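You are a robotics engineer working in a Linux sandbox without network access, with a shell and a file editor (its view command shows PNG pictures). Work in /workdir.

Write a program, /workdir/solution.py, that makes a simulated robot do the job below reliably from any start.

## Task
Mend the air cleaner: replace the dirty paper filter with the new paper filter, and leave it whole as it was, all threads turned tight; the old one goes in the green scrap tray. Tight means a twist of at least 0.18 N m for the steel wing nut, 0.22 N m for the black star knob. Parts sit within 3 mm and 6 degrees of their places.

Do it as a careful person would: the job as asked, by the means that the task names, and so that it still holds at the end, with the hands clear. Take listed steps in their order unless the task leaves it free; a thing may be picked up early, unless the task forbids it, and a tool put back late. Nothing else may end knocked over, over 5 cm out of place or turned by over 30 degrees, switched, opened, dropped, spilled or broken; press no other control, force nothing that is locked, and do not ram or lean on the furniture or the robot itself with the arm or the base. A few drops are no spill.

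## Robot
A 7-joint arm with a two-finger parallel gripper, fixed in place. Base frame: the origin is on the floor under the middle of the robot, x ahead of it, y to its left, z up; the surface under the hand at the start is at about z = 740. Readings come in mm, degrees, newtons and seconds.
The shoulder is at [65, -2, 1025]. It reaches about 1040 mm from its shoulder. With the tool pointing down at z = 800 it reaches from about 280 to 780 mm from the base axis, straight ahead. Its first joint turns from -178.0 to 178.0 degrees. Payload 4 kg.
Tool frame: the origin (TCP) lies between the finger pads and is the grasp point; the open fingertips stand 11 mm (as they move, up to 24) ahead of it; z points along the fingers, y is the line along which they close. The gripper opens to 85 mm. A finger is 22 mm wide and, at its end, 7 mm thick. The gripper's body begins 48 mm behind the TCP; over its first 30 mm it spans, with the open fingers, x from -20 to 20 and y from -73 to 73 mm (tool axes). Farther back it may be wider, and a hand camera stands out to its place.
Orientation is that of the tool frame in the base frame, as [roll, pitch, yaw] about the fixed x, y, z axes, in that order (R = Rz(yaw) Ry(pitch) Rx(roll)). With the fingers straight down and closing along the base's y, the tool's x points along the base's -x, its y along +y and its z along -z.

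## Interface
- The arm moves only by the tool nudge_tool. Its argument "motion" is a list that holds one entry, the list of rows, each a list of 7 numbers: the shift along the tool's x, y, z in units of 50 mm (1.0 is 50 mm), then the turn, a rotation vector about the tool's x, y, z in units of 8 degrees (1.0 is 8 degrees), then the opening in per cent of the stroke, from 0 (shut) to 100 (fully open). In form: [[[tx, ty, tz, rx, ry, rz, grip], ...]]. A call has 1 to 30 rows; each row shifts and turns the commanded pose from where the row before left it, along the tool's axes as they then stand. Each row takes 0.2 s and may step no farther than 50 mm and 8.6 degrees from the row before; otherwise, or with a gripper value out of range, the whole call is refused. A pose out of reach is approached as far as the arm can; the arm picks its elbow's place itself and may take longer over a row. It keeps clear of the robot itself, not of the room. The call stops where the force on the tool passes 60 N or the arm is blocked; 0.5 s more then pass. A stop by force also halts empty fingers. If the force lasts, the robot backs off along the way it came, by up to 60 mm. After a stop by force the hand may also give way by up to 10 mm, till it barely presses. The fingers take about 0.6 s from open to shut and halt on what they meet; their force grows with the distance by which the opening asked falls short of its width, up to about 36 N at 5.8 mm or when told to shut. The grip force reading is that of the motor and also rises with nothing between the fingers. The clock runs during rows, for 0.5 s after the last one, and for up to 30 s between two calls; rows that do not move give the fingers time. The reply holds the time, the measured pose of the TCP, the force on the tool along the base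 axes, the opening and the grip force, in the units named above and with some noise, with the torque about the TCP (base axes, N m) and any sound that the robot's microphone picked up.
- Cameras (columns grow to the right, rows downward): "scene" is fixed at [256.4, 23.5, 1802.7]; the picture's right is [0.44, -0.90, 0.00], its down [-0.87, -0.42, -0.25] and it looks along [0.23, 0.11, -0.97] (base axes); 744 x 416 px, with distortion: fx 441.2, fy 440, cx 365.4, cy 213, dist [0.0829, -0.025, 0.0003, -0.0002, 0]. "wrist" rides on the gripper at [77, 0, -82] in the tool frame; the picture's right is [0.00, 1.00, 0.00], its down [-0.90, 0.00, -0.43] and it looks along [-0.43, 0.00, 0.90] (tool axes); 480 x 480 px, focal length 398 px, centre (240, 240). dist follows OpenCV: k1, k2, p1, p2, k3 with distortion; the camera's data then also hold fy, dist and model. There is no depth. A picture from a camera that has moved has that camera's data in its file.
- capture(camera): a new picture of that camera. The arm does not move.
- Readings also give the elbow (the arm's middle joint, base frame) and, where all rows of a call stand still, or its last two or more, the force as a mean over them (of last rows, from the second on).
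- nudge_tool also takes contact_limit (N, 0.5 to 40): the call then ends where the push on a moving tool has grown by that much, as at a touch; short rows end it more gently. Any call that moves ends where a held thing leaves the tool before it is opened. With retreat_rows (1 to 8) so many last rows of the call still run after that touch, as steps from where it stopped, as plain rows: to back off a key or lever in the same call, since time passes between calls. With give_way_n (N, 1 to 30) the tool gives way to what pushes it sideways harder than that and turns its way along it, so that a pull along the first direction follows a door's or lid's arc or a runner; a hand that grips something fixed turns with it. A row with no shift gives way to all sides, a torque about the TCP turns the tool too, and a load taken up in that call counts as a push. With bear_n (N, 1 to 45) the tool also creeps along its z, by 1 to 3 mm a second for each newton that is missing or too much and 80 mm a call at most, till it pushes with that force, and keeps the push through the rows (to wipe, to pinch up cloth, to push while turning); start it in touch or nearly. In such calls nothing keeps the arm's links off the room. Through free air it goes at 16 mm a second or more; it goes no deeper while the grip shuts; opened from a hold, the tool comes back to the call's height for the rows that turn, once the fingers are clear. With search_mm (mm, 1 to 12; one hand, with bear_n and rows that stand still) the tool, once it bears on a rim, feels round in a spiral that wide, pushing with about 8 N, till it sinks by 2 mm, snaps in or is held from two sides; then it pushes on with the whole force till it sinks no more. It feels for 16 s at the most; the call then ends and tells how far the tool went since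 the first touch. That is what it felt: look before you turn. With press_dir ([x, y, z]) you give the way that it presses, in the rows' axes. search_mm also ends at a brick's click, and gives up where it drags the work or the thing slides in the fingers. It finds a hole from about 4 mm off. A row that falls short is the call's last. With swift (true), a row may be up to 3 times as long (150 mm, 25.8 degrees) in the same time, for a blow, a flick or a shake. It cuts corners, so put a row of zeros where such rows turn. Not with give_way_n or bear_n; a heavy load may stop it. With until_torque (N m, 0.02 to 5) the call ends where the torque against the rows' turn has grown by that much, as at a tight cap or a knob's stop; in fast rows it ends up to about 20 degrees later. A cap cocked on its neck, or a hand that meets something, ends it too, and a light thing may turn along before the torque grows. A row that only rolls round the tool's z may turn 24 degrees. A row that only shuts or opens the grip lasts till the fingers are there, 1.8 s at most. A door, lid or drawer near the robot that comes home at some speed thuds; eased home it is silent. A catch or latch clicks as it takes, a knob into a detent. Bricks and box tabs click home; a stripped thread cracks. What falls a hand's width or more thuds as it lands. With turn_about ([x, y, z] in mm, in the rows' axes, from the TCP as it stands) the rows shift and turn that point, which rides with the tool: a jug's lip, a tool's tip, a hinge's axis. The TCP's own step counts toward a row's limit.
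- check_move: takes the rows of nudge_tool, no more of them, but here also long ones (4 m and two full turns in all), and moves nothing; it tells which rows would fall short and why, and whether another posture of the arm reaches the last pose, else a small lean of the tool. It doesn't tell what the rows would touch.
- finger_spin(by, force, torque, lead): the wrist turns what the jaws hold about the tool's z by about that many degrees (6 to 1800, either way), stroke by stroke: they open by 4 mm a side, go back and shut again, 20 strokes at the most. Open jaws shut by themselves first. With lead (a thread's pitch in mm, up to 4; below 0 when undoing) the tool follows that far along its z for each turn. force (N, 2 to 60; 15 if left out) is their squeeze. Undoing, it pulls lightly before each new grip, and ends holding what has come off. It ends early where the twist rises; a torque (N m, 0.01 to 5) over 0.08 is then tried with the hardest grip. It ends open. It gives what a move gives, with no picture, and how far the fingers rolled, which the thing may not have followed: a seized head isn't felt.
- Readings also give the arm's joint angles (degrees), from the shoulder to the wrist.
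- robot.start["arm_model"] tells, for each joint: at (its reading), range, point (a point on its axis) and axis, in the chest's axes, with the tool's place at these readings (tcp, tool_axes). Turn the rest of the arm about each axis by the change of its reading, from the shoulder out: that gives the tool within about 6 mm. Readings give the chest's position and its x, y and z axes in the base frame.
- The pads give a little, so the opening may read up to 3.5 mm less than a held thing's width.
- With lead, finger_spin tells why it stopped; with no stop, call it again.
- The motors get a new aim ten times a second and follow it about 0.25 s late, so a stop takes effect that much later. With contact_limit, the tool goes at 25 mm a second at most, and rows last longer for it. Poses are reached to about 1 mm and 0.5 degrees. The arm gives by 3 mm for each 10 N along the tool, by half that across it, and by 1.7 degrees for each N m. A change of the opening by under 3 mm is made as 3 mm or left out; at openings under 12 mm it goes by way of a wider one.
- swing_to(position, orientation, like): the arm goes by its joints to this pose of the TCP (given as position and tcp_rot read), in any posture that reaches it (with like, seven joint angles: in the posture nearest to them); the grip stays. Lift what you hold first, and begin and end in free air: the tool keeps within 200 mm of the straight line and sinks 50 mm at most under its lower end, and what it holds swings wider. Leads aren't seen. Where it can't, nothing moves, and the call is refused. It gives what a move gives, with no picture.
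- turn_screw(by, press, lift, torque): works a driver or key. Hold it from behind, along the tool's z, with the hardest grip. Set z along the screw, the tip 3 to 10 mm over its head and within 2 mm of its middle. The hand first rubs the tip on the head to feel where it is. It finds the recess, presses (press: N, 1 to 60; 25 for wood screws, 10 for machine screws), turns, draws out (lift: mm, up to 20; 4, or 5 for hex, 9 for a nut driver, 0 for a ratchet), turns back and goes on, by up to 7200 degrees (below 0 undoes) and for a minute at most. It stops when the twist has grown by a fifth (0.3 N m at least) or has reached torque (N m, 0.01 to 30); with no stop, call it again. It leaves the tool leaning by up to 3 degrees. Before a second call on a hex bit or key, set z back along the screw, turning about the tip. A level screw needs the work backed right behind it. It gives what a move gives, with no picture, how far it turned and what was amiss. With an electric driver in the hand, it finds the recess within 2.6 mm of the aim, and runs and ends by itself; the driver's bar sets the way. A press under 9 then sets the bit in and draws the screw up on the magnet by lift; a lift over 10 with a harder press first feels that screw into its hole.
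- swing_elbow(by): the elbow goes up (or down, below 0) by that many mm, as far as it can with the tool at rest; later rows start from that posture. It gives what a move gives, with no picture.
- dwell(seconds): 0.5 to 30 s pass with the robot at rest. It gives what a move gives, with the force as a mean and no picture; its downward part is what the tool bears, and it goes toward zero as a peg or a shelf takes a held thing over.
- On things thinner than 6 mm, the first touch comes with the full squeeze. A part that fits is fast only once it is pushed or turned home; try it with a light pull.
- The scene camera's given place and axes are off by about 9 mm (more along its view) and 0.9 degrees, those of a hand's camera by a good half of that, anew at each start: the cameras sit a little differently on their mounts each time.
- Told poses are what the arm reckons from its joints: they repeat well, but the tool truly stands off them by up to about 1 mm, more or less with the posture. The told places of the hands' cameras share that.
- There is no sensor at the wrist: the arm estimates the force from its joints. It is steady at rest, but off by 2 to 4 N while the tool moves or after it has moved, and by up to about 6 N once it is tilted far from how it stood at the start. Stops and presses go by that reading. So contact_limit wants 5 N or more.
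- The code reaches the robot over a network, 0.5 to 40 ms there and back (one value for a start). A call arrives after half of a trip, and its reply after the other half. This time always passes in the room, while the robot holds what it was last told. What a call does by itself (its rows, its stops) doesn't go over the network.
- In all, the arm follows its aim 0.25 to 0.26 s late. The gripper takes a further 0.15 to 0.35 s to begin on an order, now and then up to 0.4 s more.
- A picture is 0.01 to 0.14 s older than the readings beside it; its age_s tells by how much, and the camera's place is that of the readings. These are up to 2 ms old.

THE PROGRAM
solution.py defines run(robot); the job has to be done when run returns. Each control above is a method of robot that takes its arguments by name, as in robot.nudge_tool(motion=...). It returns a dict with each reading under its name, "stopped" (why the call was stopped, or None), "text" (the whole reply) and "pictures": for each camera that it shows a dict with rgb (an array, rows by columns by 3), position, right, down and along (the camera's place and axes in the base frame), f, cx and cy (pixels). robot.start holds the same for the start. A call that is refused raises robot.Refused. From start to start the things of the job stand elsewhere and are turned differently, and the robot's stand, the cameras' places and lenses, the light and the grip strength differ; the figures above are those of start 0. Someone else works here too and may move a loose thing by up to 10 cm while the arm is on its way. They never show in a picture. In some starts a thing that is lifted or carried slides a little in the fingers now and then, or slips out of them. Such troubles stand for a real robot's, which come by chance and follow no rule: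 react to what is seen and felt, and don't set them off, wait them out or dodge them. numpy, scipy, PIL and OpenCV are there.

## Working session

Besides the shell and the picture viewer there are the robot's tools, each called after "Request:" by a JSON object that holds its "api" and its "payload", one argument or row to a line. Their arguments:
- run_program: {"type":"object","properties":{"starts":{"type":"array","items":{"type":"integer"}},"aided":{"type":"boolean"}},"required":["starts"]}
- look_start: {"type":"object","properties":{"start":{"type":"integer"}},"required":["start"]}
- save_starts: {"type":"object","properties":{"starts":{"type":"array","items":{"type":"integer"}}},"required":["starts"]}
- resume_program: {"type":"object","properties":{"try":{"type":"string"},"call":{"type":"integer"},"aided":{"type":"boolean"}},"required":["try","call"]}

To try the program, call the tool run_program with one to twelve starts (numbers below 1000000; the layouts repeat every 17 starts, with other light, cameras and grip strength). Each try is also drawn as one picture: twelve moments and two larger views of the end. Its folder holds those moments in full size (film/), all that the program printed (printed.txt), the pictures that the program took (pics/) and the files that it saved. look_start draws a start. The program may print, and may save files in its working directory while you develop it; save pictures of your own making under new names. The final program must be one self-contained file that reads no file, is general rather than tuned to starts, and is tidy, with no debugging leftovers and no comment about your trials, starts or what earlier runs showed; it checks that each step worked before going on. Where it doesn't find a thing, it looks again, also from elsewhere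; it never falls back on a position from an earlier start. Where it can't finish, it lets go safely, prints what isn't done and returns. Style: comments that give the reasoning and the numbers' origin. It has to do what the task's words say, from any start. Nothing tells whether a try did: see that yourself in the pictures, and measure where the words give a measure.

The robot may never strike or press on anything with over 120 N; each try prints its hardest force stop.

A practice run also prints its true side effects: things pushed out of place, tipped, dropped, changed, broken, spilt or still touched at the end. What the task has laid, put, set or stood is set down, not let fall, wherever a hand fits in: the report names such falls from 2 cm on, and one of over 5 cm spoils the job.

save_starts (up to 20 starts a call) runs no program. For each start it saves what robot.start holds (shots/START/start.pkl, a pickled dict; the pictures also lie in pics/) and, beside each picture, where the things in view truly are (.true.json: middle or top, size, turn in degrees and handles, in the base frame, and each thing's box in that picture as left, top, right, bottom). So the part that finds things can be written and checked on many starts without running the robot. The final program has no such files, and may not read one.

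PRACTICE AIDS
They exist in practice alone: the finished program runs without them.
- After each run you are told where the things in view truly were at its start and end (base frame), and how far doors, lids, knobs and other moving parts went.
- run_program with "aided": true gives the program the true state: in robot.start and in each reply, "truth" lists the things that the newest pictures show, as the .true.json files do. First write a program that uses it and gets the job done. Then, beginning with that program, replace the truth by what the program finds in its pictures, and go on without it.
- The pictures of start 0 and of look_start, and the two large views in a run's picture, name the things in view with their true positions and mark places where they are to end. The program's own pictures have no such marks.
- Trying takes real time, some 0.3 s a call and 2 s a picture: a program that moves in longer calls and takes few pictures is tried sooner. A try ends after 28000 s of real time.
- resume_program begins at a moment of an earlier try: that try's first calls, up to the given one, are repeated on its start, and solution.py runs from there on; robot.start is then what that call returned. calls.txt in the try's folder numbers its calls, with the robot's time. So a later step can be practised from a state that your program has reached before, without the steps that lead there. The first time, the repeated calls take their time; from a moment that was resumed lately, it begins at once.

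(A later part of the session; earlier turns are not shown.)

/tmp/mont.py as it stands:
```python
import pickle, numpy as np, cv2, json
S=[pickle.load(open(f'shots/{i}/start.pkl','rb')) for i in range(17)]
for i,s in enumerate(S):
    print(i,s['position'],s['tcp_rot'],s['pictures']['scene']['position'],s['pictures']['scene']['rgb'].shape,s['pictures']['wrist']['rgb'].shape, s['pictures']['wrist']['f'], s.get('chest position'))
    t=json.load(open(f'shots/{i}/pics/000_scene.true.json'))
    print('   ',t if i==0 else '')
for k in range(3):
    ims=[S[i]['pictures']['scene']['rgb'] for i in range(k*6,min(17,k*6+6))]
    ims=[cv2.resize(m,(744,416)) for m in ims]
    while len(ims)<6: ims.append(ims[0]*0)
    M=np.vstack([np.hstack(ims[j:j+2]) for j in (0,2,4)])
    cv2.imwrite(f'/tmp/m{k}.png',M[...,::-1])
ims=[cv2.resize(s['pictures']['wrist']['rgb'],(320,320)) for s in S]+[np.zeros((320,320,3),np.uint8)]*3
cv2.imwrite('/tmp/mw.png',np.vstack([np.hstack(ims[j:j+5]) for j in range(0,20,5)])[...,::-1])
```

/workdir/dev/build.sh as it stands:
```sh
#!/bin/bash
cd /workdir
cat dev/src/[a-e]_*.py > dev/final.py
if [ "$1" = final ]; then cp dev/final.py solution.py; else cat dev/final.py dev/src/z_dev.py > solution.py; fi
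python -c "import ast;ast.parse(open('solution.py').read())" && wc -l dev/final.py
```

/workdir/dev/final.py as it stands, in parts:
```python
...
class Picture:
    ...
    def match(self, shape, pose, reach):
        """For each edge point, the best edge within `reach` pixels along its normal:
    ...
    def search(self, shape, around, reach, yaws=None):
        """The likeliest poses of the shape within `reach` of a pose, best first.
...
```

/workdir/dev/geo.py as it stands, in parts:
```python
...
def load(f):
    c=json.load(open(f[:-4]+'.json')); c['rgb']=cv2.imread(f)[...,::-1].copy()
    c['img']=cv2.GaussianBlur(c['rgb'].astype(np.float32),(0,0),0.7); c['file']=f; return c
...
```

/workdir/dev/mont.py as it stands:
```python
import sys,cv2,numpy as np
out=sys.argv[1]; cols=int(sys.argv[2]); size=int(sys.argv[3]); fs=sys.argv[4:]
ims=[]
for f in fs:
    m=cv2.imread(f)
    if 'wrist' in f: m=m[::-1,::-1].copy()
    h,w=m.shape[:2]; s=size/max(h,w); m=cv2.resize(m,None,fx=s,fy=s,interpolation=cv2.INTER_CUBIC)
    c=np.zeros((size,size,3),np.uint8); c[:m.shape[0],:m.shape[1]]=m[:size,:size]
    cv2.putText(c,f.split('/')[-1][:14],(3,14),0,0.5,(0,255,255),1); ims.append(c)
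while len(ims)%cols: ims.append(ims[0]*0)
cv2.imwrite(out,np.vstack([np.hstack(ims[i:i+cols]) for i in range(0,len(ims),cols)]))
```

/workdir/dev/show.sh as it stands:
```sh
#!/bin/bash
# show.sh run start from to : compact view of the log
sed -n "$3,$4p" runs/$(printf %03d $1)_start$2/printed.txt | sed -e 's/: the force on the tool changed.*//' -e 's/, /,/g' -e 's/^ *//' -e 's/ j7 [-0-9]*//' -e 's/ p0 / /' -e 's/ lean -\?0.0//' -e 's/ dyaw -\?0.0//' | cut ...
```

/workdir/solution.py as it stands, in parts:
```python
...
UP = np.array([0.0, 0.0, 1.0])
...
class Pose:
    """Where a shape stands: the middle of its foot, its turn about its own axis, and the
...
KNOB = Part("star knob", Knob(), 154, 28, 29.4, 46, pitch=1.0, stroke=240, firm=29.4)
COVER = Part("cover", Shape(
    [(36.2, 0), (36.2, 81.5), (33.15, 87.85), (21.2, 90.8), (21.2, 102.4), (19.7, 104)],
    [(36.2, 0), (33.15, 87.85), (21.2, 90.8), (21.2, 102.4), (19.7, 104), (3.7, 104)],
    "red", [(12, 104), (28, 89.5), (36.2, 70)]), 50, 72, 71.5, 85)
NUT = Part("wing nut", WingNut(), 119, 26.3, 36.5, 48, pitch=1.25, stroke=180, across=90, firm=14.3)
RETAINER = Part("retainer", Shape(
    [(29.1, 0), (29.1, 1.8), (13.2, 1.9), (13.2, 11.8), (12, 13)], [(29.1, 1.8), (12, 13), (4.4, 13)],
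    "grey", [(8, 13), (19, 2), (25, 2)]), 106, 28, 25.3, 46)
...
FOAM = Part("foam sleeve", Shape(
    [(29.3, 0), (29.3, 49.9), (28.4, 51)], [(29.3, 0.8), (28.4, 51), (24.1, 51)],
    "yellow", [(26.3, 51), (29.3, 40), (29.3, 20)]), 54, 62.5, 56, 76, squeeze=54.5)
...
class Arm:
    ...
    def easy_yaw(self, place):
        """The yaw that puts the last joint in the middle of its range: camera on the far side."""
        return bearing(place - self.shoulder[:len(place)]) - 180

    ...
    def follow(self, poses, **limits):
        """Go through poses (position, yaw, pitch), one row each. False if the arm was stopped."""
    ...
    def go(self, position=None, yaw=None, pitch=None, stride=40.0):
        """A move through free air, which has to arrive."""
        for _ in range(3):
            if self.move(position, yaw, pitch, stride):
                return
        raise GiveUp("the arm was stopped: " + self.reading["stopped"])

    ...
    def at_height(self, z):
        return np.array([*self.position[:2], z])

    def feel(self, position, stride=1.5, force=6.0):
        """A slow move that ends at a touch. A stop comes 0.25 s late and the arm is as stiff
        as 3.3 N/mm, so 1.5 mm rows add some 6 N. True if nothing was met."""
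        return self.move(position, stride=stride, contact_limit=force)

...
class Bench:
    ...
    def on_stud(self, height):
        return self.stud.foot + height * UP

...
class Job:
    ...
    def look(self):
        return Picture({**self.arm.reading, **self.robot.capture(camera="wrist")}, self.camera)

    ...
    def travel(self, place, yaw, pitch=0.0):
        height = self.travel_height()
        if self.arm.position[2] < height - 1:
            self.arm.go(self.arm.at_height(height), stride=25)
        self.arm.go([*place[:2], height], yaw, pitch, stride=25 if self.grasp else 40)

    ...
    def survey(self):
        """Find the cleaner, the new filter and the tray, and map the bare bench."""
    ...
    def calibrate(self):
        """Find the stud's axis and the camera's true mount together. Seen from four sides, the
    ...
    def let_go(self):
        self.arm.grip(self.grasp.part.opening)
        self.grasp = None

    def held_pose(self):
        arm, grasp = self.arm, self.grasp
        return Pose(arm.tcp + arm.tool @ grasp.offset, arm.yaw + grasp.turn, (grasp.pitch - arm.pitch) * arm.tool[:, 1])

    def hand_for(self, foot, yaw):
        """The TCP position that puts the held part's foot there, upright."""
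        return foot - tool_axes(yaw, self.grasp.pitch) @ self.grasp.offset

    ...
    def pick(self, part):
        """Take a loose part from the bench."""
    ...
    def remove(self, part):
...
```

View /workdir/pics/m_foam.png

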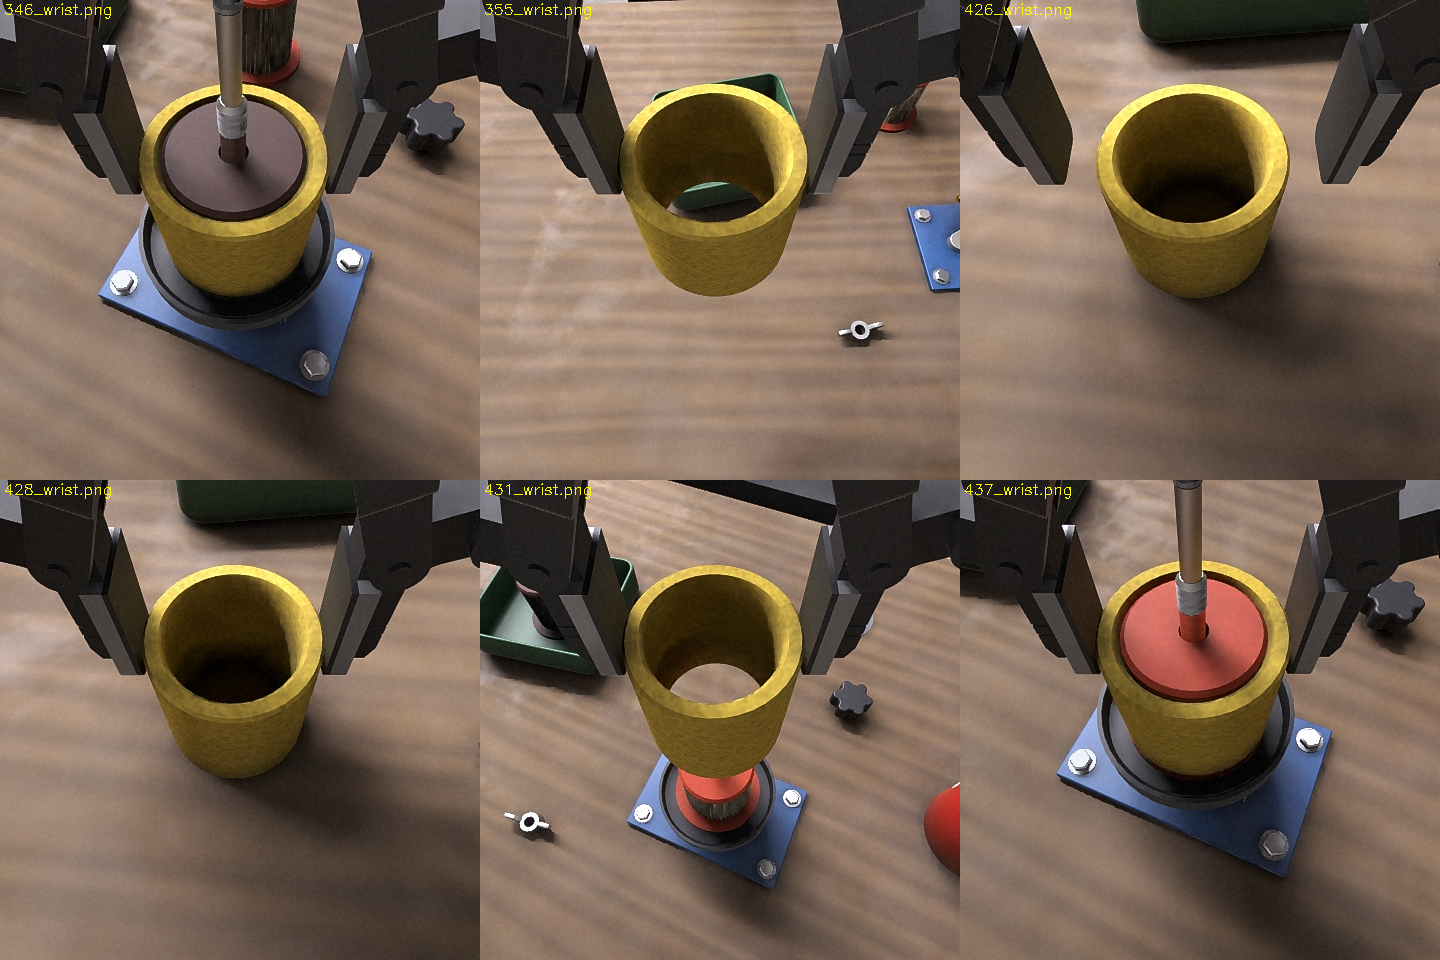

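```bash
cd /workdir && cat > dev/x_foam.py <<'EOF'

import random
def _mend(self):
    arm, bench = self.arm, self.bench
    self.survey(); self.calibrate()
    for part in (KNOB, COVER, NUT, RETAINER, FOAM):
        self.remove(part)
    rng = random.Random(int(bench.stud.foot[0] * 100))
    def still(n): arm.follow([(arm.position, arm.yaw, arm.pitch)] * n)
    def grab(hold, ask):
        FOAM.hold, FOAM.squeeze, FOAM.width = hold, ask, ask
        self.pick(FOAM); arm.held = None
    combos = [(h, a) for h in (62.5, 52.5, 40) for a in (55.5, 53, 50)]
    rng.shuffle(combos)
    for hold, ask in combos[:5]:
        print('EXP creep', hold, ask)
        grab(hold, ask)
        z = arm.position[2]
        arm.go(arm.at_height(z + 15))
        for _ in range(4): still(20)
        self.look()
        foot = self.held_pose().foot * [1, 1, 0] + bench.height * UP
        arm.feel(arm.at_height(z)); self.let_go(); arm.go(arm.at_height(z + 60))
        bench.loose[FOAM] = Pose(foot)
    for hold, ask in [(52.5, 55.5), (52.5, 54), (52.5, 52), (52.5, 50)] if rng.random() < 0.5 else [(42, 55.5), (42, 54), (42, 52), (42, 50)]:
        print('EXP insert', hold, ask)
        grab(hold, ask)
        yaw = arm.easy_yaw(bench.stud.foot)
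        self.travel(self.hand_for(bench.stud.foot, yaw), yaw)
        arm.go(self.hand_for(bench.on_stud(112), yaw), stride=20)
        self.look()
        while arm.position[2] > bench.height + 116.6:
            if not arm.feel(arm.at_height(max(arm.position[2] - 3, bench.height + 116.5))): break
        self.look()
        self.let_go()
        FOAM.hold, FOAM.squeeze, FOAM.width = 62.5, 54.5, 56
        self.remove(FOAM)
Job.mend = _mend
EOF
dev/build.sh && python - <<'EOF'
s=open('/workdir/solution.py').read()
open('/workdir/solution.py','w').write(s+open('/workdir/dev/x_foam.py').read())
EOF
```

```text
1221 dev/final.py
```

Request:
{"api": "run_program", "payload": {
  "starts": [3,7,8,9],
  "aided": true
}}

```text
start 3: the program ran to its end; ended at 661 s after 412 calls; force stops 0; side effects: ac foam is still touched; picture: runs/019_start3/film.png
truly, at the start (base frame, mm): new paper filter middle [540.0, 297.0, 768.0], turned -77.0 degrees; red filter cover middle [550.0, 160.0, 842.0], turned -90.0 degrees; black star knob middle [550.0, 160.0, 904.0], turned -90.0 degrees; scrap top [521.0, -166.0, 744.0], turned -63.0 degrees; yellow fuse middle [519.0, -357.0, 762.0], turned -90.0 degrees; green scrap tray middle [521.0, -166.0, 757.0], turned -63.0 degrees; yellow fuse middle [519.0, -399.0, 762.0], turned -90.0 degrees; blue fuse middle [581.0, -357.0, 762.0], turned -90.0 degrees; blue fuse middle [519.0, -441.0, 762.0], turned -90.0 degrees; green fuse middle [581.0, -399.0, 762.0], turned -90.0 degrees; red fuse middle [519.0, -483.0, 762.0], turned -90.0 degrees; orange fuse middle [581.0, -441.0, 762.0], turned -90.0 degrees; brown relay middle [647.0, -360.0, 765.0], turned -90.0 degrees
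truly, at the end (base frame, mm): new paper filter middle [540.0, 297.0, 768.0], turned -77.0 degrees; yellow foam sleeve middle [320.0, 253.0, 766.0], turned -60.0 degrees; grey filter retainer middle [420.0, 340.0, 746.0], turned -69.0 degrees; red filter cover middle [412.0, 20.0, 792.0], turned -105.0 degrees; steel wing nut middle [620.0, 30.0, 748.0], turned -87.0 degrees; dirty paper filter middle [550.0, 160.0, 818.0], turned -90.0 degrees
**k)
             ~^^^^^^^^^^^^^^^
  File "solution.py", line 959, in pick
    self.inspect()
    ~~~~~~~~~~~~^^
  File "solution.py", line 1297, in _inspect
    try: return _insp(job)
                ~~~~~^^^^^
  File "solution.py", line 1245, in g
    try: r = f(self, *a, **k)
             ~^^^^^^^^^^^^^^^
  File "solution.py", line 1245, in g
    try: r = f(self, *a, **k)
             ~^^^^^^^^^^^^^^^
  File "solution.py", line 920, in inspect
    raise Slipped
<run_path>.Slipped

                                                                                                                                                                                                                                                                                                                                                                                                                                                                                                                                                                                                                                                                                                                                                                                                                                                                                                                                                                                                                                                                                                                                                                                                                                                                                                                                                                                                                                                                                                                 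                                                                                                                                                                                                                                                                                                                                                                                                                                                                                                                                                               
END 661.0

start 7: the program ran to its end; ended at 629 s after 404 calls; force stops 0; side effects: ac foam is still touched; picture: runs/019_start7/film.png
truly, at the start (base frame, mm): new paper filter middle [377.0, 141.0, 768.0], turned 67.0 degrees; red filter cover middle [550.0, 110.0, 842.0], turned -90.0 degrees; black star knob middle [550.0, 110.0, 904.0], turned -90.0 degrees; scrap top [460.0, -127.0, 744.0], turned -116.0 degrees; green scrap tray middle [460.0, -127.0, 757.0], turned -116.0 degrees; yellow fuse middle [519.0, -407.0, 762.0], turned -90.0 degrees; yellow fuse middle [519.0, -449.0, 762.0], turned -90.0 degrees; blue fuse middle [581.0, -407.0, 762.0], turned -90.0 degrees; blue fuse middle [519.0, -491.0, 762.0], turned -90.0 degrees; green fuse middle [581.0, -449.0, 762.0], turned -90.0 degrees
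truly, at the end (base frame, mm): new paper filter middle [377.0, 141.0, 768.0], turned 67.0 degrees; yellow foam sleeve middle [300.0, 197.0, 766.0], turned -59.0 degrees; grey filter retainer middle [619.0, -129.0, 746.0], turned -117.0 degrees; red filter cover middle [500.0, 300.0, 792.0], turned -68.0 degrees; steel wing nut middle [421.0, 40.0, 748.0], turned -99.0 degrees; black star knob middle [619.0, -20.0, 750.0], turned -122.0 degrees; dirty paper filter middle [550.0, 110.0, 818.0], turned -90.0 degrees; scrap top [460.0, -127.0, 744.0], turned -116.0 degrees; green scrap tray middle [460.0, -127.0, 757.0], turned -116.0 degrees
**k)
             ~^^^^^^^^^^^^^^^
  File "solution.py", line 959, in pick
    self.inspect()
    ~~~~~~~~~~~~^^
  File "solution.py", line 1297, in _inspect
    try: return _insp(job)
                ~~~~~^^^^^
  File "solution.py", line 1245, in g
    try: r = f(self, *a, **k)
             ~^^^^^^^^^^^^^^^
  File "solution.py", line 1245, in g
    try: r = f(self, *a, **k)
             ~^^^^^^^^^^^^^^^
  File "solution.py", line 920, in inspect
    raise Slipped
<run_path>.Slipped

                                                                                                                                                                                                                                                                                                                                                                                                                                                                                                                                                                                                                                                                                                                                                                                                                                                                                                                                                                                                                                                                                                                                                                                                                                                                                                           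                                                                                                                                                                                                                                                                                                                                                                                                                                                                                                                                                                                                                                                                                                                                                                     
END 629.3

start 8: the program ran to its end; ended at 964 s after 671 calls; force stops 0; side effects: none; picture: runs/019_start8/film.png
truly, at the start (base frame, mm): new paper filter middle [419.0, 166.0, 768.0], turned 119.0 degrees; red filter cover middle [550.0, 110.0, 842.0], turned -90.0 degrees; black star knob middle [550.0, 110.0, 904.0], turned -90.0 degrees; scrap top [476.0, -75.0, 744.0], turned -57.0 degrees
truly, at the end (base frame, mm): new paper filter middle [419.0, 166.0, 768.0], turned 119.0 degrees; yellow foam sleeve middle [541.0, 340.0, 766.0], turned -69.0 degrees; grey filter retainer middle [639.0, -20.0, 746.0], turned -105.0 degrees; red filter cover middle [391.0, 321.0, 792.0], turned -58.0 degrees; steel wing nut middle [411.0, 60.0, 748.0], turned -110.0 degrees; black star knob middle [511.0, 251.0, 750.0], turned -91.0 degrees; dirty paper filter middle [550.0, 110.0, 818.0], turned -90.0 degrees; scrap top [476.0, -75.0, 744.0], turned -57.0 degrees; air cleaner leaflet middle [854.0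, 84.0, 873.0], turned -71.0 degrees; green scrap tray middle [476.0, -75.0, 757.0], turned -57.0 degrees
2] Tz 0.03 w 55.9 4.8 j7 -5 H[0.1, 0.2, 35.8] t0 y-69.0 n1 
      . [540.9, 340.1, 801.7] y-144.7 p0 e [0.3, -0.3, -0.1] 0.0 F [-0.8, 0.6, 0.1] Tz 0.03 w 76.0 0.1 j7 -5 H[0.1, 0.1, 35.7] t0 y-69.0 n1 
      . [540.6, 340.2, 835.3] y-144.7 p0 e [0.0, -0.2, -0.0] 0.0 F [-1.3, 0.0, -1.3] Tz -0.09 w 75.7 0.0 j7 -4  n3 
      > locate foam sleeve  t=964
        #150 find FOAM [540.7, 339.2, 739.3] yaw 22.7 dtool [0.26, 0.59, 0.0] dyaw 0.0 lean -0.0 S 0.81 T [541.0, 340.0] z740.0 y-69.0 t0
                                                                                                                                                                                                                                                                                                                                                                                                                                                                                                                                                                                                                                                                                                                                                                                                                                                                                                                                                                                                                                                                                                                                                                                                                                                                                                                                                                                                                                                                                                                                                                                                                                                                                                                                                                                                                                                                             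                                                                                                                                                                                                   
END 964.0

start 9: the program ran to its end; ended at 539 s after 341 calls; force stops 0; side effects: ac foam is still touched; picture: runs/019_start9/film.png
truly, at the start (base frame, mm): new paper filter middle [494.0, 152.0, 768.0], turned 42.0 degrees; red filter cover middle [600.0, 110.0, 842.0], turned -90.0 degrees; black star knob middle [600.0, 110.0, 904.0], turned -90.0 degrees; scrap top [573.0, -100.0, 744.0], turned -126.0 degrees; green scrap tray middle [573.0, -100.0, 757.0], turned -126.0 degrees; yellow fuse middle [569.0, -407.0, 762.0], turned -90.0 degrees
truly, at the end (base frame, mm): new paper filter middle [494.0, 152.0, 768.0], turned 42.0 degrees; yellow foam sleeve middle [531.0, 348.0, 766.0], turned -65.0 degrees; grey filter retainer middle [380.0, 189.0, 746.0], turned -72.0 degrees; steel wing nut middle [460.0, 258.0, 748.0], turned -46.0 degrees; black star knob middle [550.0, 248.0, 750.0], turned 148.0 degrees; dirty paper filter middle [600.0, 110.0, 818.0], turned -90.0 degrees; scrap top [573.0, -100.0, 744.0], turned -126.0 degrees; air cleaner leaflet middle [867.0, 201.0, 873.0], turned -111.0 degrees
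**k)
             ~^^^^^^^^^^^^^^^
  File "solution.py", line 959, in pick
    self.inspect()
    ~~~~~~~~~~~~^^
  File "solution.py", line 1297, in _inspect
    try: return _insp(job)
                ~~~~~^^^^^
  File "solution.py", line 1245, in g
    try: r = f(self, *a, **k)
             ~^^^^^^^^^^^^^^^
  File "solution.py", line 1245, in g
    try: r = f(self, *a, **k)
             ~^^^^^^^^^^^^^^^
  File "solution.py", line 920, in inspect
    raise Slipped
<run_path>.Slipped

                                                                                                                                                                                                                                                                                                                                                                                                                                                                                                                                                                                                                                                                                                                                                                                                                                                                                                                                                                                                                                                                                                                                                                                                                                                                                                                                                                                                                                                                                                                                                                                                                                                                                                                                                                                                                                                                                                                                                                                       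                                                                                         
END 539.3
```

```bash
cd /workdir && for s in 3 7 8 9; do echo == $s; awk '/EXP creep/{p=1} /EXP insert/{p=0} p' runs/019_start$s/printed.txt | grep "EXP\| n20 \|< inspect" | sed -e 's/.* w \([0-9.]* [0-9.]*\) j7 [-0-9]* H\(\[[^]]*\] t[0-9]*\).*/w\1 \2/' -e 's/, /,/g' -e 's/^ *//' | awk '/EXP/{printf "\n"} {printf "%s | ", $0}'; echo; done; awk '/EXP insert/{p=1} p' runs/019_start8/printed.txt | awk '/EXP insert/{q=1} /> remove/{q=0} q' | grep "EXP\|H\[" | sed -e 's/.*, \([0-9.]*\)\] y.* F \(\[[^]]*\]\).* w \([0-9.]* [0-9.]*\) j7 [-0-9]* H\(\[[^]]*\] t[0-9]*\).*/z\1 w\3 \4/' -e 's/, /,/g' | awk '/EXP/{printf "\n"} {printf "%s | ", $0}'
```

```text
== 3

EXP creep 52.5 53 | < inspect [-0.01,0.5,0.16,0.17,0.43,0.0] | w52.1 2.1 [1.1,0.3,31.3] t0 | w52.3 3.3 [1.1,0.3,35.3] t0 | w52.1 2.4 [1.2,0.3,40.3] t0 | w52.3 1.3 [1.2,0.3,41.4] t0 | 
EXP creep 40 53 | < inspect [-0.11,0.53,0.67,0.44,0.38,0.0] | w52.3 1.3 [1.2,0.5,15.2] t0 | w52.3 0.4 [1.2,0.5,15.2] t0 | w52.3 1.5 [1.2,0.5,15.2] t0 | w52.3 1.2 [1.2,0.5,15.2] t0 | 
EXP creep 62.5 53 | < inspect [-3.05,-0.57,2.41,-1.27,0.77,0.0] | w52.8 0.0 [1.5,-0.1,51.0] t0 | w52.8 0.0 [1.5,-0.2,51.1] t0 | w52.8 0.1 [1.5,-0.3,51.1] t0 | w52.8 0.2 [1.5,-0.3,51.1] t0 | 
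EXP creep 52.5 55.5 | < inspect [0.06,-0.33,-0.04,0.12,0.87,0.0] | w55.9 0.4 [1.4,-0.4,25.5] t0 | w55.9 0.3 [1.4,-0.4,25.4] t0 | w55.9 0.5 [1.4,-0.4,25.5] t0 | w55.9 0.4 [1.4,-0.4,25.5] t0 | 
EXP creep 40 50 | 
== 7

EXP creep 40 53 | < inspect [-0.58,0.37,1.61,0.89,0.42,0.0] | w52.7 2.2 [-0.1,0.5,18.4] t0 | w52.4 1.8 [-0.1,0.5,23.4] t0 | w52.7 2.5 [-0.1,0.4,28.4] t0 | w52.4 2.3 [-0.1,0.4,28.4] t0 | 
EXP creep 52.5 55.5 | < inspect [-0.11,0.52,0.2,0.1,0.89,0.0] | w55.5 1.4 [0.8,-0.6,26.2] t0 | w55.5 1.6 [0.8,-0.6,26.2] t0 | w55.5 1.1 [0.8,-0.6,26.2] t0 | w55.5 1.7 [0.8,-0.6,26.2] t0 | 
EXP creep 52.5 53 | < inspect [-3.56,0.25,2.47,-1.44,0.82,0.0] | w52.7 1.4 [0.7,0.0,32.8] t0 | w53.3 2.7 [0.7,0.0,37.8] t0 | w53.3 1.3 [0.7,-0.0,40.9] t0 | w53.3 1.4 [-0.0,-0.7,40.9] t0 | 
EXP creep 52.5 50 | 
== 8

EXP creep 62.5 50 | < inspect [-0.54,0.3,0.98,0.75,0.39,0.0] | w50.3 1.3 [1.1,-0.9,37.0] t0 | w50.3 2.1 [1.0,-0.8,37.0] t0 | w50.0 2.3 [1.1,-0.9,37.0] t0 | w50.0 1.5 [1.0,-0.8,37.0] t0 | 
EXP creep 52.5 53 | < inspect [-2.49,-0.52,1.53,-1.1,0.49,0.0] | w52.9 1.3 [0.5,-0.2,26.0] t0 | w52.9 1.1 [0.5,-0.2,26.0] t0 | w52.9 1.0 [0.5,-0.2,26.0] t0 | w52.9 1.0 [0.5,-0.2,26.0] t0 | 
EXP creep 62.5 55.5 | < inspect [-4.1,-0.05,3.38,-2.12,0.71,0.0] | w54.4 1.2 [-0.2,-0.5,36.6] t0 | w54.4 1.2 [-0.2,-0.5,36.6] t0 | w54.4 0.6 [-0.2,-0.5,36.6] t0 | w54.4 1.1 [-0.2,-0.5,36.6] t0 | 
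EXP creep 40 53 | < inspect [0.26,-0.18,-0.07,0.32,0.36,0.0] | w52.4 1.5 [1.0,-0.2,13.8] t0 | w52.4 1.0 [1.0,-0.1,13.8] t0 | w52.4 1.0 [1.0,-0.2,13.8] t0 | w52.4 1.3 [1.0,-0.2,13.8] t0 | 
EXP creep 52.5 55.5 | < inspect [-1.38,0.25,1.26,-0.47,0.73,0.0] | w55.3 0.5 [1.1,-0.3,28.3] t0 | w55.6 0.9 [1.1,-0.3,29.3] t0 | w55.6 1.2 [1.1,-0.2,29.3] t0 | w55.6 1.4 [1.2,-0.2,29.3] t0 | 
== 9

EXP creep 62.5 50 | 

EXP insert 52.5 55.5 | z966.9 w54.1 1.4 [0.5,-0.6,26.9] t0 | z966.7 w54.1 1.2 [0.3,-0.7,26.7] t0 | z903.5 w54.1 1.3 [0.7,-0.2,27.5] t0 | z901.2 w54.1 0.9 [-0.1,-0.1,27.2] t0 | z897.9 w54.1 1.3 [0.2,-0.4,26.9] t0 | z894.6 w54.1 0.8 [0.8,-0.0,27.6] t1 | z891.9 w54.1 0.7 [0.5,-0.2,27.9] t1 | z888.6 w54.4 1.0 [-0.2,-0.1,28.6] t1 | z886.3 w54.1 1.6 [0.4,0.2,28.3] t1 | z882.3 w54.1 1.3 [-0.2,-0.4,28.3] t1 | z879.8 w54.1 2.0 [0.2,0.1,27.8] t1 | z877.1 w54.1 1.0 [-0.0,-0.0,28.1] t1 | z874.1 w54.1 1.3 [-0.3,-0.3,28.1] t1 | z871.0 w54.1 1.5 [-0.3,-0.1,28.0] t1 | z867.6 w54.1 1.5 [0.6,0.0,28.6] t1 | z865.2 w54.1 1.3 [0.5,0.0,28.2] t1 | z862.1 w55.9 5.8 [0.5,0.1,28.1] t2 | z859.3 w56.4 4.5 [-0.2,0.1,27.3] t2 | z856.2 w56.4 4.3 [0.2,-0.1,27.2] t2 | z856.2 w76.3 0.0 [-0.8,-0.3,36.2] t0 | 
EXP insert 52.5 54 | z966.8 w52.0 1.1 [-0.3,0.0,27.8] t0 | z966.5 w52.0 1.8 [0.3,-0.0,27.5] t0 | z904.1 w52.0 2.1 [0.6,0.2,28.1] t0 | z901.3 w52.0 1.7 [0.5,0.2,27.3] t0 | z898.1 w52.0 1.7 [0.7,-0.0,28.1] t0 | z895.4 w52.4 3.1 [-0.1,0.0,26.4] t1 | z891.6 w55.6 11.1 [-0.3,-0.7,25.6] t1 | z889.3 w55.9 8.4 [-0.3,-0.7,26.3] t1 | z886.1 w55.9 8.3 [-0.3,-0.9,25.1] t1 | z882.9 w55.9 9.0 [-0.2,-0.7,25.9] t1 | z879.6 w55.9 8.2 [0.5,-0.4,25.6] t1 | z877.2 w55.9 8.2 [-0.2,-0.8,26.2] t1 | z873.8 w55.9 8.3 [0.0,-0.8,25.8] t1 | z870.5 w55.9 8.3 [0.8,-0.5,25.5] t1 | z868.3 w55.9 8.2 [-0.4,-0.9,25.3] t1 | z865.3 w55.9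 8.4 [-0.3,-0.7,26.3] t1 | z862.1 w55.9 8.9 [-0.2,-0.9,26.1] t1 | z859.0 w55.9 8.5 [-0.3,-0.6,26.0] t1 | z855.7 w55.9 8.7 [0.6,-0.5,25.7] t1 | z855.8 w75.7 0.2 [-0.4,-0.8,35.8] t0 | 
EXP insert 52.5 52 | z967.1 w52.4 1.5 [0.4,-0.4,26.1] t0 | z967.4 w52.4 1.1 [-0.2,-0.3,26.4] t0 | z904.0 w52.4 1.0 [-0.4,0.1,26.0] t0 | z900.7 w52.4 1.7 [0.2,0.1,25.7] t0 | z898.3 w52.4 1.3 [0.1,-0.1,26.3] t0 | z894.9 w53.6 3.0 [-0.2,0.1,25.9] t0 | z891.9 w56.4 14.9 [-0.0,0.0,25.9] t0 | z888.5 w56.4 14.1 [0.0,0.1,25.5] t0 | z886.5 w56.4 14.9 [-0.3,0.2,25.5] t0 | z883.0 w56.4 14.2 [-0.2,0.3,26.0] t0 | z879.5 w56.4 14.4 [-0.2,-0.0,25.5] t0 | z877.1 w56.4 14.1 [-0.2,0.2,25.1] t0 | z874.4 w56.4 14.2 [0.0,0.1,25.4] t0 | z871.0 w56.4 14.1 [-0.1,0.1,25.0] t0 | z868.0 w56.4 14.0 [-0.4,0.1,26.0] t0 | z865.3 w56.4 15.0 [-0.2,0.1,25.3] t0 | z862.0 w56.4 14.7 [-0.4,-0.1,25.0] t0 | z858.6 w56.4 14.8 [-0.3,0.0,25.6] t0 | z856.0 w56.4 14.2 [-0.2,0.1,25.0] t0 | z856.0 w56.4 15.0 [-0.2,0.1,25.0] t0 | z856.0 w75.7 0.0 [-0.2,0.0,36.0] t0 | 
EXP insert 52.5 50 | z967.0 w50.3 1.2 [0.4,-0.2,27.0] t0 | z967.0 w50.3 2.1 [0.2,-0.2,27.0] t0 | z904.6 w50.3 1.7 [0.3,0.3,26.6] t0 | z901.4 w50.3 1.5 [0.4,0.4,26.4] t0 | z898.3 w50.3 1.5 [0.7,0.4,27.3] t0 | z895.9 w54.4 11.6 [0.3,0.4,25.9] t0 | z892.0 w55.9 23.9 [0.4,-0.6,26.0] t0 | z889.9 w55.9 21.0 [0.3,0.4,25.9] t0 | z886.4 w55.9 21.4 [0.3,0.2,25.4] t0 | z883.1 w55.9 21.5 [0.2,0.2,25.1] t0 | z880.2 w55.9 20.9 [0.2,0.4,26.2] t0 | z877.7 w55.9 21.5 [0.2,0.4,25.7] t0 | z874.4 w55.9 20.9 [0.3,0.3,26.4] t0 | z871.8 w55.9 21.7 [0.4,-0.8,25.8] t0 | z868.3 w55.9 21.3 [0.2,-0.3,26.3] t0 | z865.7 w55.9 20.9 [0.0,-0.1,25.7] t0 | z862.2 w55.9 21.9 [0.7,-0.3,26.2] t0 | z860.0 w55.9 21.6 [0.6,-0.1,26.0] t0 | z856.0 w55.9 20.9 [0.5,0.0,26.0] t0 | z856.4 w55.9 21.3 [0.5,0.0,25.4] t0 |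 z856.4 w76.3 0.2 [0.5,0.0,36.4] t0 | 
```

```bash
cd /workdir && cat > dev/slides.py <<'EOF'
import re,sys,glob,numpy as np
# jumps of the held part in the hand, from the dev logs
n=0
for f in sorted(sum([glob.glob(f'runs/{int(r):03d}_start*/printed.txt') for r in sys.argv[1:]],[])):
    prev=None;part=None;ctx='';t=0
    for i,l in enumerate(open(f)):
        m=re.match(r'\s*> (\w+) ?(.*?) ?t=(\d+)',l)
        if m:
            t=m[3]
            if m[1]=='close_on': part=m[2].strip(); prev=None; n+=1; t0=t
            if m[1] not in('inspect','choose_hand'): ctx=m[1]
        m=re.search(r'\. \[(.*?)\].* H\[(.*?)\] t(\d+) y(\S+)',l)
        if m and not re.search(r' w \S+ 0\.[0-3] ',l) or m and 'STOP' in l:
            h=np.array(eval(m[2])+(int(m[3]),),float); p=eval(m[1])
            if prev is not None and 'foam' not in part and (abs(h-prev[0])>[2.0,2.0,2.2,2.5]).any():
                print(f[5:-12],i+1,part,ctx,'t',t,'since',t0,np.round(h-prev[0],1),'z',prev[1][2],'->',p[2],'STOP' if 'STOP' in l else '')
            prev=h,p
print(n)
EOF
python dev/slides.py 16 18 19
```

```text
018_start10 593 dirty filter set_down t 557 since 534 [ 0.1 -0.4  4.2  0. ] z 981.1 -> 826.3 
018_start7 200 star knob  None set_down t 203 since 189 [ 0.4 -0.2 -2.5  0. ] z 958.8 -> 783.3 
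019_start9 208 star knob  None set_down t 216 since 206 [ 0.4  2.3 -1.1  1. ] z 960.7 -> 960.6 
720
```

```bash
cd /workdir && cat > dev/slides.py <<'EOF'
import re,sys,glob,numpy as np
# the held part's place in the hand against the nominal one, per carry, from the dev logs
nom={'star':18,'cover':20,'wing':18.2,'retainer':21.5,'foam':37,'dirty':39,'new':39}
n=0
for f in sorted(sum([glob.glob(f'runs/{int(r):03d}_start*/printed.txt') for r in sys.argv[1:]],[])):
    rows=[];part=None;ctx='';t=0
    def flush():
        global n
        if len(rows)>2 and part not in('foam',) and any(r[2] in('set_down','slide') for r in rows):
            n+=1
            d=np.array([r[0] for r in rows])
            if abs(d[:,2]).max()>2.6 or d[:,3].max()>3 or abs(d[:,0]).max()>2.6:
                print(f[5:-12],rows[0][3],part,' '.join('%s:z%.0f[%.1f,%.1f,%d]'%(r[2][:5],r[1],r[0][0],r[0][2],r[0][3]) for r in rows)[:330])
    for i,l in enumerate(open(f)):
        m=re.match(r'\s*> (\w+) ?(.*?) ?t=(\d+)',l)
        if m:
            if m[1]=='close_on': flush(); rows=[]; part=m[2].split()[0]
            if m[1] not in('inspect','choose_hand'): ctx=m[1]
        m=re.search(r'\. \[(.*?)\] y\S+ p(\S+) .* H\[(.*?)\] t(\d+) y(\S+)',l)
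        if m and (not re.search(r' w \S+ 0\.[0-3] ',l) or 'STOP' in l):
            p=np.radians(float(m[2])); h=np.array(eval(m[3])+(int(m[4]),),float)-[nom[part]*np.sin(p)*0,0,nom[part],0]
            if abs(p)<.01: rows.append((h,eval(m[1])[2],ctx,i+1))
    flush()
print(n)
EOF
python dev/slides.py 14 15 16 18 19
```

```text
018_start10 430 wing close:z894[-0.9,1.5,0] close:z894[-0.2,1.5,0] is_ca:z896[-1.2,1.4,0] slide:z896[-0.3,2.8,1] slide:z935[-0.2,2.5,1] set_d:z959[0.1,2.8,1] set_d:z960[-0.5,2.4,1] set_d:z783[0.1,2.1,1] set_d:z769[0.1,2.7,1] set_d:z769[0.1,2.7,1]
018_start10 580 dirty slide:z857[0.3,-0.1,0] slide:z976[0.2,-0.5,0] set_d:z982[0.2,-0.4,0] set_d:z981[0.0,0.1,0] set_d:z826[0.1,4.3,0] set_d:z816[0.3,4.9,0] set_d:z816[0.3,4.9,0]
018_start11 498 retainer slide:z872[0.6,-2.6,0] slide:z935[0.8,-1.9,0] set_d:z958[0.7,-2.6,0] set_d:z958[-0.4,-1.0,0] set_d:z780[0.4,-1.3,0] set_d:z766[0.6,-2.1,0] set_d:z766[0.5,-2.1,0]
019_start3 174 star close:z928[-0.4,-0.2,0] close:z928[-0.5,-0.1,0] is_ca:z931[-0.5,-0.4,0] slide:z930[-0.4,-0.7,0] slide:z936[-0.4,0.3,0] set_d:z960[0.2,-0.5,0] set_d:z960[-0.1,-2.5,0] set_d:z780[-0.1,-3.2,0] set_d:z765[-0.6,-3.0,0] set_d:z765[-0.6,-3.0,0]
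102
```

```bash
cd /workdir && cat > dev/insp.py <<'EOF'
import re,sys,glob,numpy as np,collections
D=collections.defaultdict(list)
for f in sorted(sum([glob.glob(f'runs/{int(r):03d}_start*/printed.txt') for r in sys.argv[1:]],[])):
    first=None;L=open(f).read().split('\n')
    for i,l in enumerate(L):
        m=re.match(r'\s*> close_on (\w+)',l)
        if m: part=m[1]; first=None; k=0
        m=re.match(r'\s*< inspect (\[.*\])',l)
        if m:
            v=eval(m[1]); n=int(re.search(r'#(\d+)',L[i+1])[1]); k+=1
            if first is None: first=n; was=0; continue
            if not was: D[part].append((v[0],v[1],v[2],v[3],v[4],v[0]+0.6*v[2],f[5:-12],first,n))
            was=v[5]
for p,r in D.items():
    a=np.array([x[:6] for x in r]); print(p,len(a),'sd',a.std(0).round(2),'min score',a[:,4].min())
    print('   ',[(x[6],x[7],x[8],round(x[5],1),x[3]) for x in r if (abs(x[5])>0.9 or abs(x[3])>3) and p!='foam'])
EOF
python dev/insp.py 18 19
```

```text
star 52 sd [0.73 0.43 0.88 0.89 0.04 0.52] min score 0.66
    [('018_start0', 124, 125, -1.2, -0.83), ('018_start10', 22, 25, -0.9, -0.25), ('018_start3', 22, 25, -0.9, -0.94), ('018_start4', 124, 125, -0.9, -0.53), ('018_start6', 22, 24, 1.3, 2.73), ('019_start3', 22, 24, -1.3, 1.89), ('019_start7', 22, 24, 1.3, -0.49)]
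cover 54 sd [0.4  0.32 0.25 0.18 0.08 0.45] min score 0.64
    [('018_start1', 29, 32, -0.9, -0.21), ('018_start7', 29, 31, -1.0, -0.4), ('018_start9', 29, 32, -1.1, 0.02), ('019_start3', 29, 30, -1.0, -0.33)]
wing 54 sd [0.51 0.36 0.64 1.02 0.05 0.53] min score 0.57
    [('018_start1', 48, 51, 1.0, 0.03), ('018_start1', 99, 100, -1.9, -6.11), ('018_start10', 48, 49, 1.2, 0.71), ('018_start4', 99, 100, -0.9, -1.28), ('018_start5', 99, 101, 1.3, 0.72), ('019_start7', 48, 50, 1.1, 0.13)]
retainer 58 sd [0.53 0.24 0.69 0.29 0.05 0.29] min score 0.59
    []
foam 73 sd [0.73 0.35 2.02 0.77 0.08 1.12] min score 0.45
    []
dirty 29 sd [0.62 0.3  1.   0.36 0.03 0.63] min score 0.79
    [('018_start0', 70, 71, 0.9, 0.75), ('018_start10', 70, 73, 2.5, -0.04), ('018_start2', 70, 71, 1.1, 0.81), ('018_start3', 70, 71, 1.0, 0.92), ('018_start4', 70, 71, 1.1, 0.59), ('018_start6', 70, 71, 1.0, 0.64), ('018_start6', 70, 72, 1.2, 0.69)]
new 23 sd [0.39 0.21 0.56 0.3  0.04 0.36] min score 0.73
    [('018_start0', 78, 79, 1.1, 1.02)]
```

```bash
cd /workdir && a=$(grep -n "> take_off cover" runs/016_start0/printed.txt | head -1 | cut -d: -f1); dev/show.sh 16 0 $((a+8)) $((a+24)); ls runs/016_start0/pics | tail -3; ls runs/016_start0/film | tr '\n' ' '; python dev/mont.py pics/m_slip.png 2 480 $(ls runs/016_start0/pics/*wrist.png | sort -V | tail -2)
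```

```text
> sink [549.6,210.0,861.8] t=211
. [549.5,210.7,860.6] y-156.8 e [-0.1,0.7,-1.2] -0.2 F [-0.5,2.3,2.7] Tz 0.04 w 84.5 0.0 n22 co=6.0 
< sink True
#28 refine COVER [549.7,209.9,789.8] yaw -0.0 dtool [-0.03,0.16,-0.01] S 0.84 T [550.0,210.0] z790.0 y-90.0 t0
> close_on cover  t=216
. [549.7,210.6,861.0] y-156.8 e [0.1,0.6,-0.8] -0.2 F [-0.1,2.6,2.5] Tz 0.16 w 72.0 35.9 n1 
< close_on True
> inspect t=218
#29 refine COVER [549.0,210.3,790.2] yaw -0.0 dtool [-0.4,0.1,-0.42] lean -0.3 S 0.84 T [550.0,211.0] z790.0 y-90.0 t0
> slide 168.6 t=218
. [549.7,210.6,861.0] y-156.8 e [0.0,0.5,-0.8] -0.2 F [-0.1,2.6,2.5] Tz 0.2 w 72.0 35.1 n1 
. [549.5,210.7,947.8] y-157.0 e [0.0,0.0,0.0] 0.0 F [-0.1,1.9,0.4] Tz -0.09 w 53.6 2.5 n79 co=6.0 STOP in row 28: the held thing left the tool; the commanded pose is
. [549.7,210.9,944.3] y-157.0 e [0.2,0.2,0.0] 0.0 F [-0.6,2.1,1.5] Tz 0.05 w 0.0 28.1 n1 
. [550.1,209.9,944.1] y-157.0 e [0.4,-0.2,-0.2] 0.0 F [-0.7,1.9,1.9] Tz -0.1 w 0.0 27.4 n1 
. [549.8,210.0,980.7] y-157.0 e [0.1,-0.1,1.1] 0.0 F [0.5,0.7,1.2] Tz 0.03 w 0.0 27.5 n24 co=6.0 
< slide True
> inspect t=238
163_wrist.png
171_wrist.json
171_wrist.png
00_0s.png 01_23s.png 02_40s.png 03_52s.png 04_68s.png 05_86s.png 06_105s.png 07_127s.png 08_149s.png 09_169s.png 10_202s.png 11_238s.png 
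```

View /workdir/pics/m_slip.png

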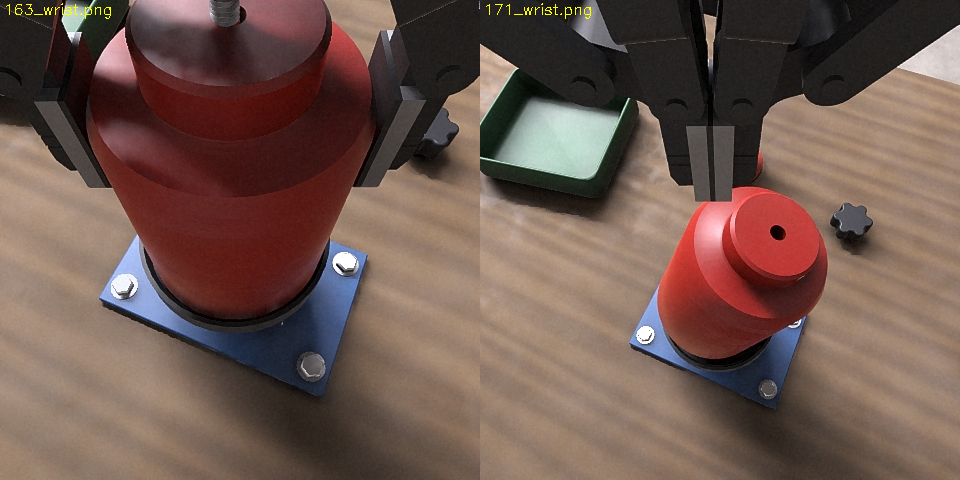

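```bash
cd /workdir && for s in 0 4 5 11; do grep -B9 -A1 "< tighten True" runs/018_start$s/printed.txt | sed -n -e 's/.* y\(-\?[0-9.]*\) p.*\] \(-\?[0-9.]*\) F.* Tz \(\S*\) w \(\S*\) .* y\(\S*\) n.*/y\1 lag\2 Tz\3 w\4 Y\5;/p' -e 's/^--/\n/p' | tr '\n' ' ' | sed 's/   */\n/g'; echo; done; grep -n "check_move" -r runs/*/printed.txt dev/*.py | head; python - <<'EOF'
import pickle
s=pickle.load(open('/workdir/shots/0/start.pkl','rb'))
for j in s['arm_model']['joints'] if isinstance(s['arm_model'],dict) and 'joints' in s['arm_model'] else [s['arm_model']]: print(j)
EOF
```

```text
y-135.5 lag0.0 Tz-0.01 w14.8 Y69.0; y-138.5 lag0.9 Tz0.48 w14.8 Y69.0; y-141.5 lag1.2 Tz0.38 w14.8 Y67.0; y-144.5 lag1.3 Tz0.69 w14.8 Y64.0; y-147.5 lag1.3 Tz0.63 w15.1 Y62.0; y-147.5 lag0.2 Tz0.1 w48.1 Y62.0;
y-192.3 lag0.0 Tz-0.49 w29.1 Y-12.0; y-195.3 lag1.9 Tz0.54 w29.1 Y-13.0; y-198.3 lag2.0 Tz0.57 w29.6 Y-16.0; y-201.3 lag2.1 Tz0.67 w29.6 Y-19.0; y-201.3 lag1.1 Tz-0.05 w45.5 Y-19.0; 
y-140.9 lag0.0 Tz-0.2 w14.4 Y59.0; y-143.9 lag0.6 Tz0.07 w14.0 Y59.0; y-146.9 lag0.9 Tz0.25 w14.4 Y59.0; y-149.9 lag1.0 Tz0.55 w14.4 Y57.0; y-152.9 lag1.3 Tz0.65 w14.4 Y55.0; y-155.9 lag1.2 Tz0.6 w14.8 Y52.0; y-155.9 lag0.2 Tz-0.05 w47.5 Y52.0;
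y-194.0 lag0.0 Tz-0.47 w29.5 Y46.0; y-197.0 lag1.2 Tz0.12 w29.5 Y45.0; y-200.0 lag1.3 Tz0.07 w29.5 Y42.0; y-203.0 lag1.6 Tz0.33 w29.5 Y39.0; y-212.3 lag0.0 Tz-0.73 w29.2 Y28.0; y-215.3 lag2.4 Tz0.44 w29.5 Y27.0; y-218.3 lag2.5 Tz0.75 w29.5 Y25.0; y-221.3 lag2.6 Tz0.68 w29.5 Y22.0; y-221.3 lag1.1 Tz-0.14 w45.7 Y22.0; 
y-148.2 lag0.0 Tz-0.33 w14.4 Y55.0; y-151.2 lag0.5 Tz0.09 w14.4 Y55.0; y-154.2 lag0.8 Tz0.22 w14.4 Y53.0; y-157.2 lag1.1 Tz0.24 w14.4 Y50.0; y-174.0 lag0.0 Tz-0.27 w14.4 Y31.0; y-177.0 lag1.0 Tz0.45 w14.4 Y31.0; y-180.0 lag1.8 Tz0.84 w15.2 Y30.0; y-183.0 lag1.8 Tz0.7 w15.6 Y28.0; y-183.0 lag0.1 Tz-0.25 w48.4 Y28.0;
y-202.5 lag1.2 Tz-0.17 w29.2 Y39.0; y-205.5 lag1.3 Tz-0.08 w29.2 Y36.0; y-208.5 lag1.4 Tz0.12 w29.6 Y33.0; y-208.8 lag0.0 Tz-0.49 w29.6 Y31.0; y-211.8 lag1.9 Tz0.39 w29.6 Y30.0; y-214.8 lag1.9 Tz0.22 w29.6 Y27.0; y-217.8 lag2.0 Tz0.54 w29.6 Y25.0; y-220.8 lag2.0 Tz0.63 w29.6 Y22.0; y-223.8 lag2.3 Tz0.66 w29.6 Y20.0; y-223.8 lag0.7 Tz-0.09 w45.6 Y19.0; 
y-132.8 lag0.7 Tz0.25 w14.3 Y72.0; y-135.8 lag0.5 Tz0.27 w14.3 Y70.0; y-138.8 lag0.7 Tz0.29 w15.0 Y67.0; y-141.8 lag0.7 Tz0.24 w15.0 Y65.0; y-144.8 lag0.8 Tz0.26 w15.0 Y62.0; y-147.8 lag1.1 Tz0.43 w15.0 Y60.0; y-150.8 lag1.2 Tz0.61 w15.0 Y57.0; y-153.8 lag1.1 Tz0.57 w15.0 Y54.0; y-156.8 lag1.3 Tz0.61 w15.0 Y52.0; y-156.8 lag0.3 Tz0.1 w47.9 Y52.0;
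y-187.3 lag0.0 Tz-0.06 w29.6 Y-67.0; y-190.3 lag0.5 Tz0.25 w29.6 Y-70.0; y-193.3 lag0.6 Tz0.34 w29.6 Y-72.0; y-196.3 lag0.8 Tz0.43 w29.6 Y-75.0; y-199.3 lag0.8 Tz0.38 w29.6 Y-78.0; y-202.3 lag0.8 Tz0.6 w29.6 Y-81.0; y-205.3 lag1.2 Tz0.48 w29.6 Y-83.0; y-208.3 lag1.1 Tz0.58 w29.6 Y-86.0; y-208.3 lag0.1 Tz-0.02 w45.6 Y-86.0; 
dev/x_round.py:20:    print(robot.check_move(motion=[[[0, 0, 0.5, 0, 0, 0, 100]]]))
dev/x_round.py:21:    print(robot.check_move(motion=[[[-12, 0, 0, 0, 0, 0, 100]]]))
{'at': [65.13, 4.68, -1.15, 82.05, 0.06, 93.29, 113.79], 'range': [[-175.0, 175.0], [-126.0, 126.0], [-175.0, 175.0], [2.0, 145.0], [-175.0, 175.0], [-117.0, 117.0], [-175.0, 175.0]], 'point': [[60.0, 0.0, -128.4], [64.9, -2.3, 0.0], [77.9, 10.6, 209.7], [79.3, 28.8, 419.4], [157.2, 221.8, 431.3], [199.6, 318.7, 437.3], [199.3, 318.8, 269.9]], 'axis': [[0.0, 0.0, 1.0], [-0.9072, 0.4206, 0.0], [-0.0343, -0.074, -0.9967], [-0.9155, 0.4023, 0.0016], [-0.4017, -0.914, -0.0571], [-0.9155, 0.4024, 0.0006], [0.0007, 0.0, 1.0]], 'slides': [False, False, False, False, False, False, False], 'tcp': [199.2, 318.8, 127.8], 'tool_axes': [[-1.0, -0.0011, 0.0007], [-0.0011, 1.0, 0.0], [-0.0007, 0.0, -1.0]]}
```

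```bash
cd /workdir && python - <<'EOF'
from PIL import Image
import glob
fs=sorted(glob.glob('runs/018_start0/film/*.png'))
print(fs[:2], Image.open(fs[0]).size)
ims=[Image.open(fs[i]) for i in (1,2,4,10)]
out=Image.new('RGB',(1280,320))
for k,(im,c) in enumerate(zip(ims,[(345,160),(330,130),(345,150),(270,160)])):
    out.paste(im.crop((c[0]-60,c[1]-60,c[0]+60,c[1]+60)).resize((320,320),Image.LANCZOS),(320*k,0))
out.save('pics/m_cam.png')
EOF
```

```text
['runs/018_start0/film/00_0s.png', 'runs/018_start0/film/01_41s.png'] (640, 400)
```

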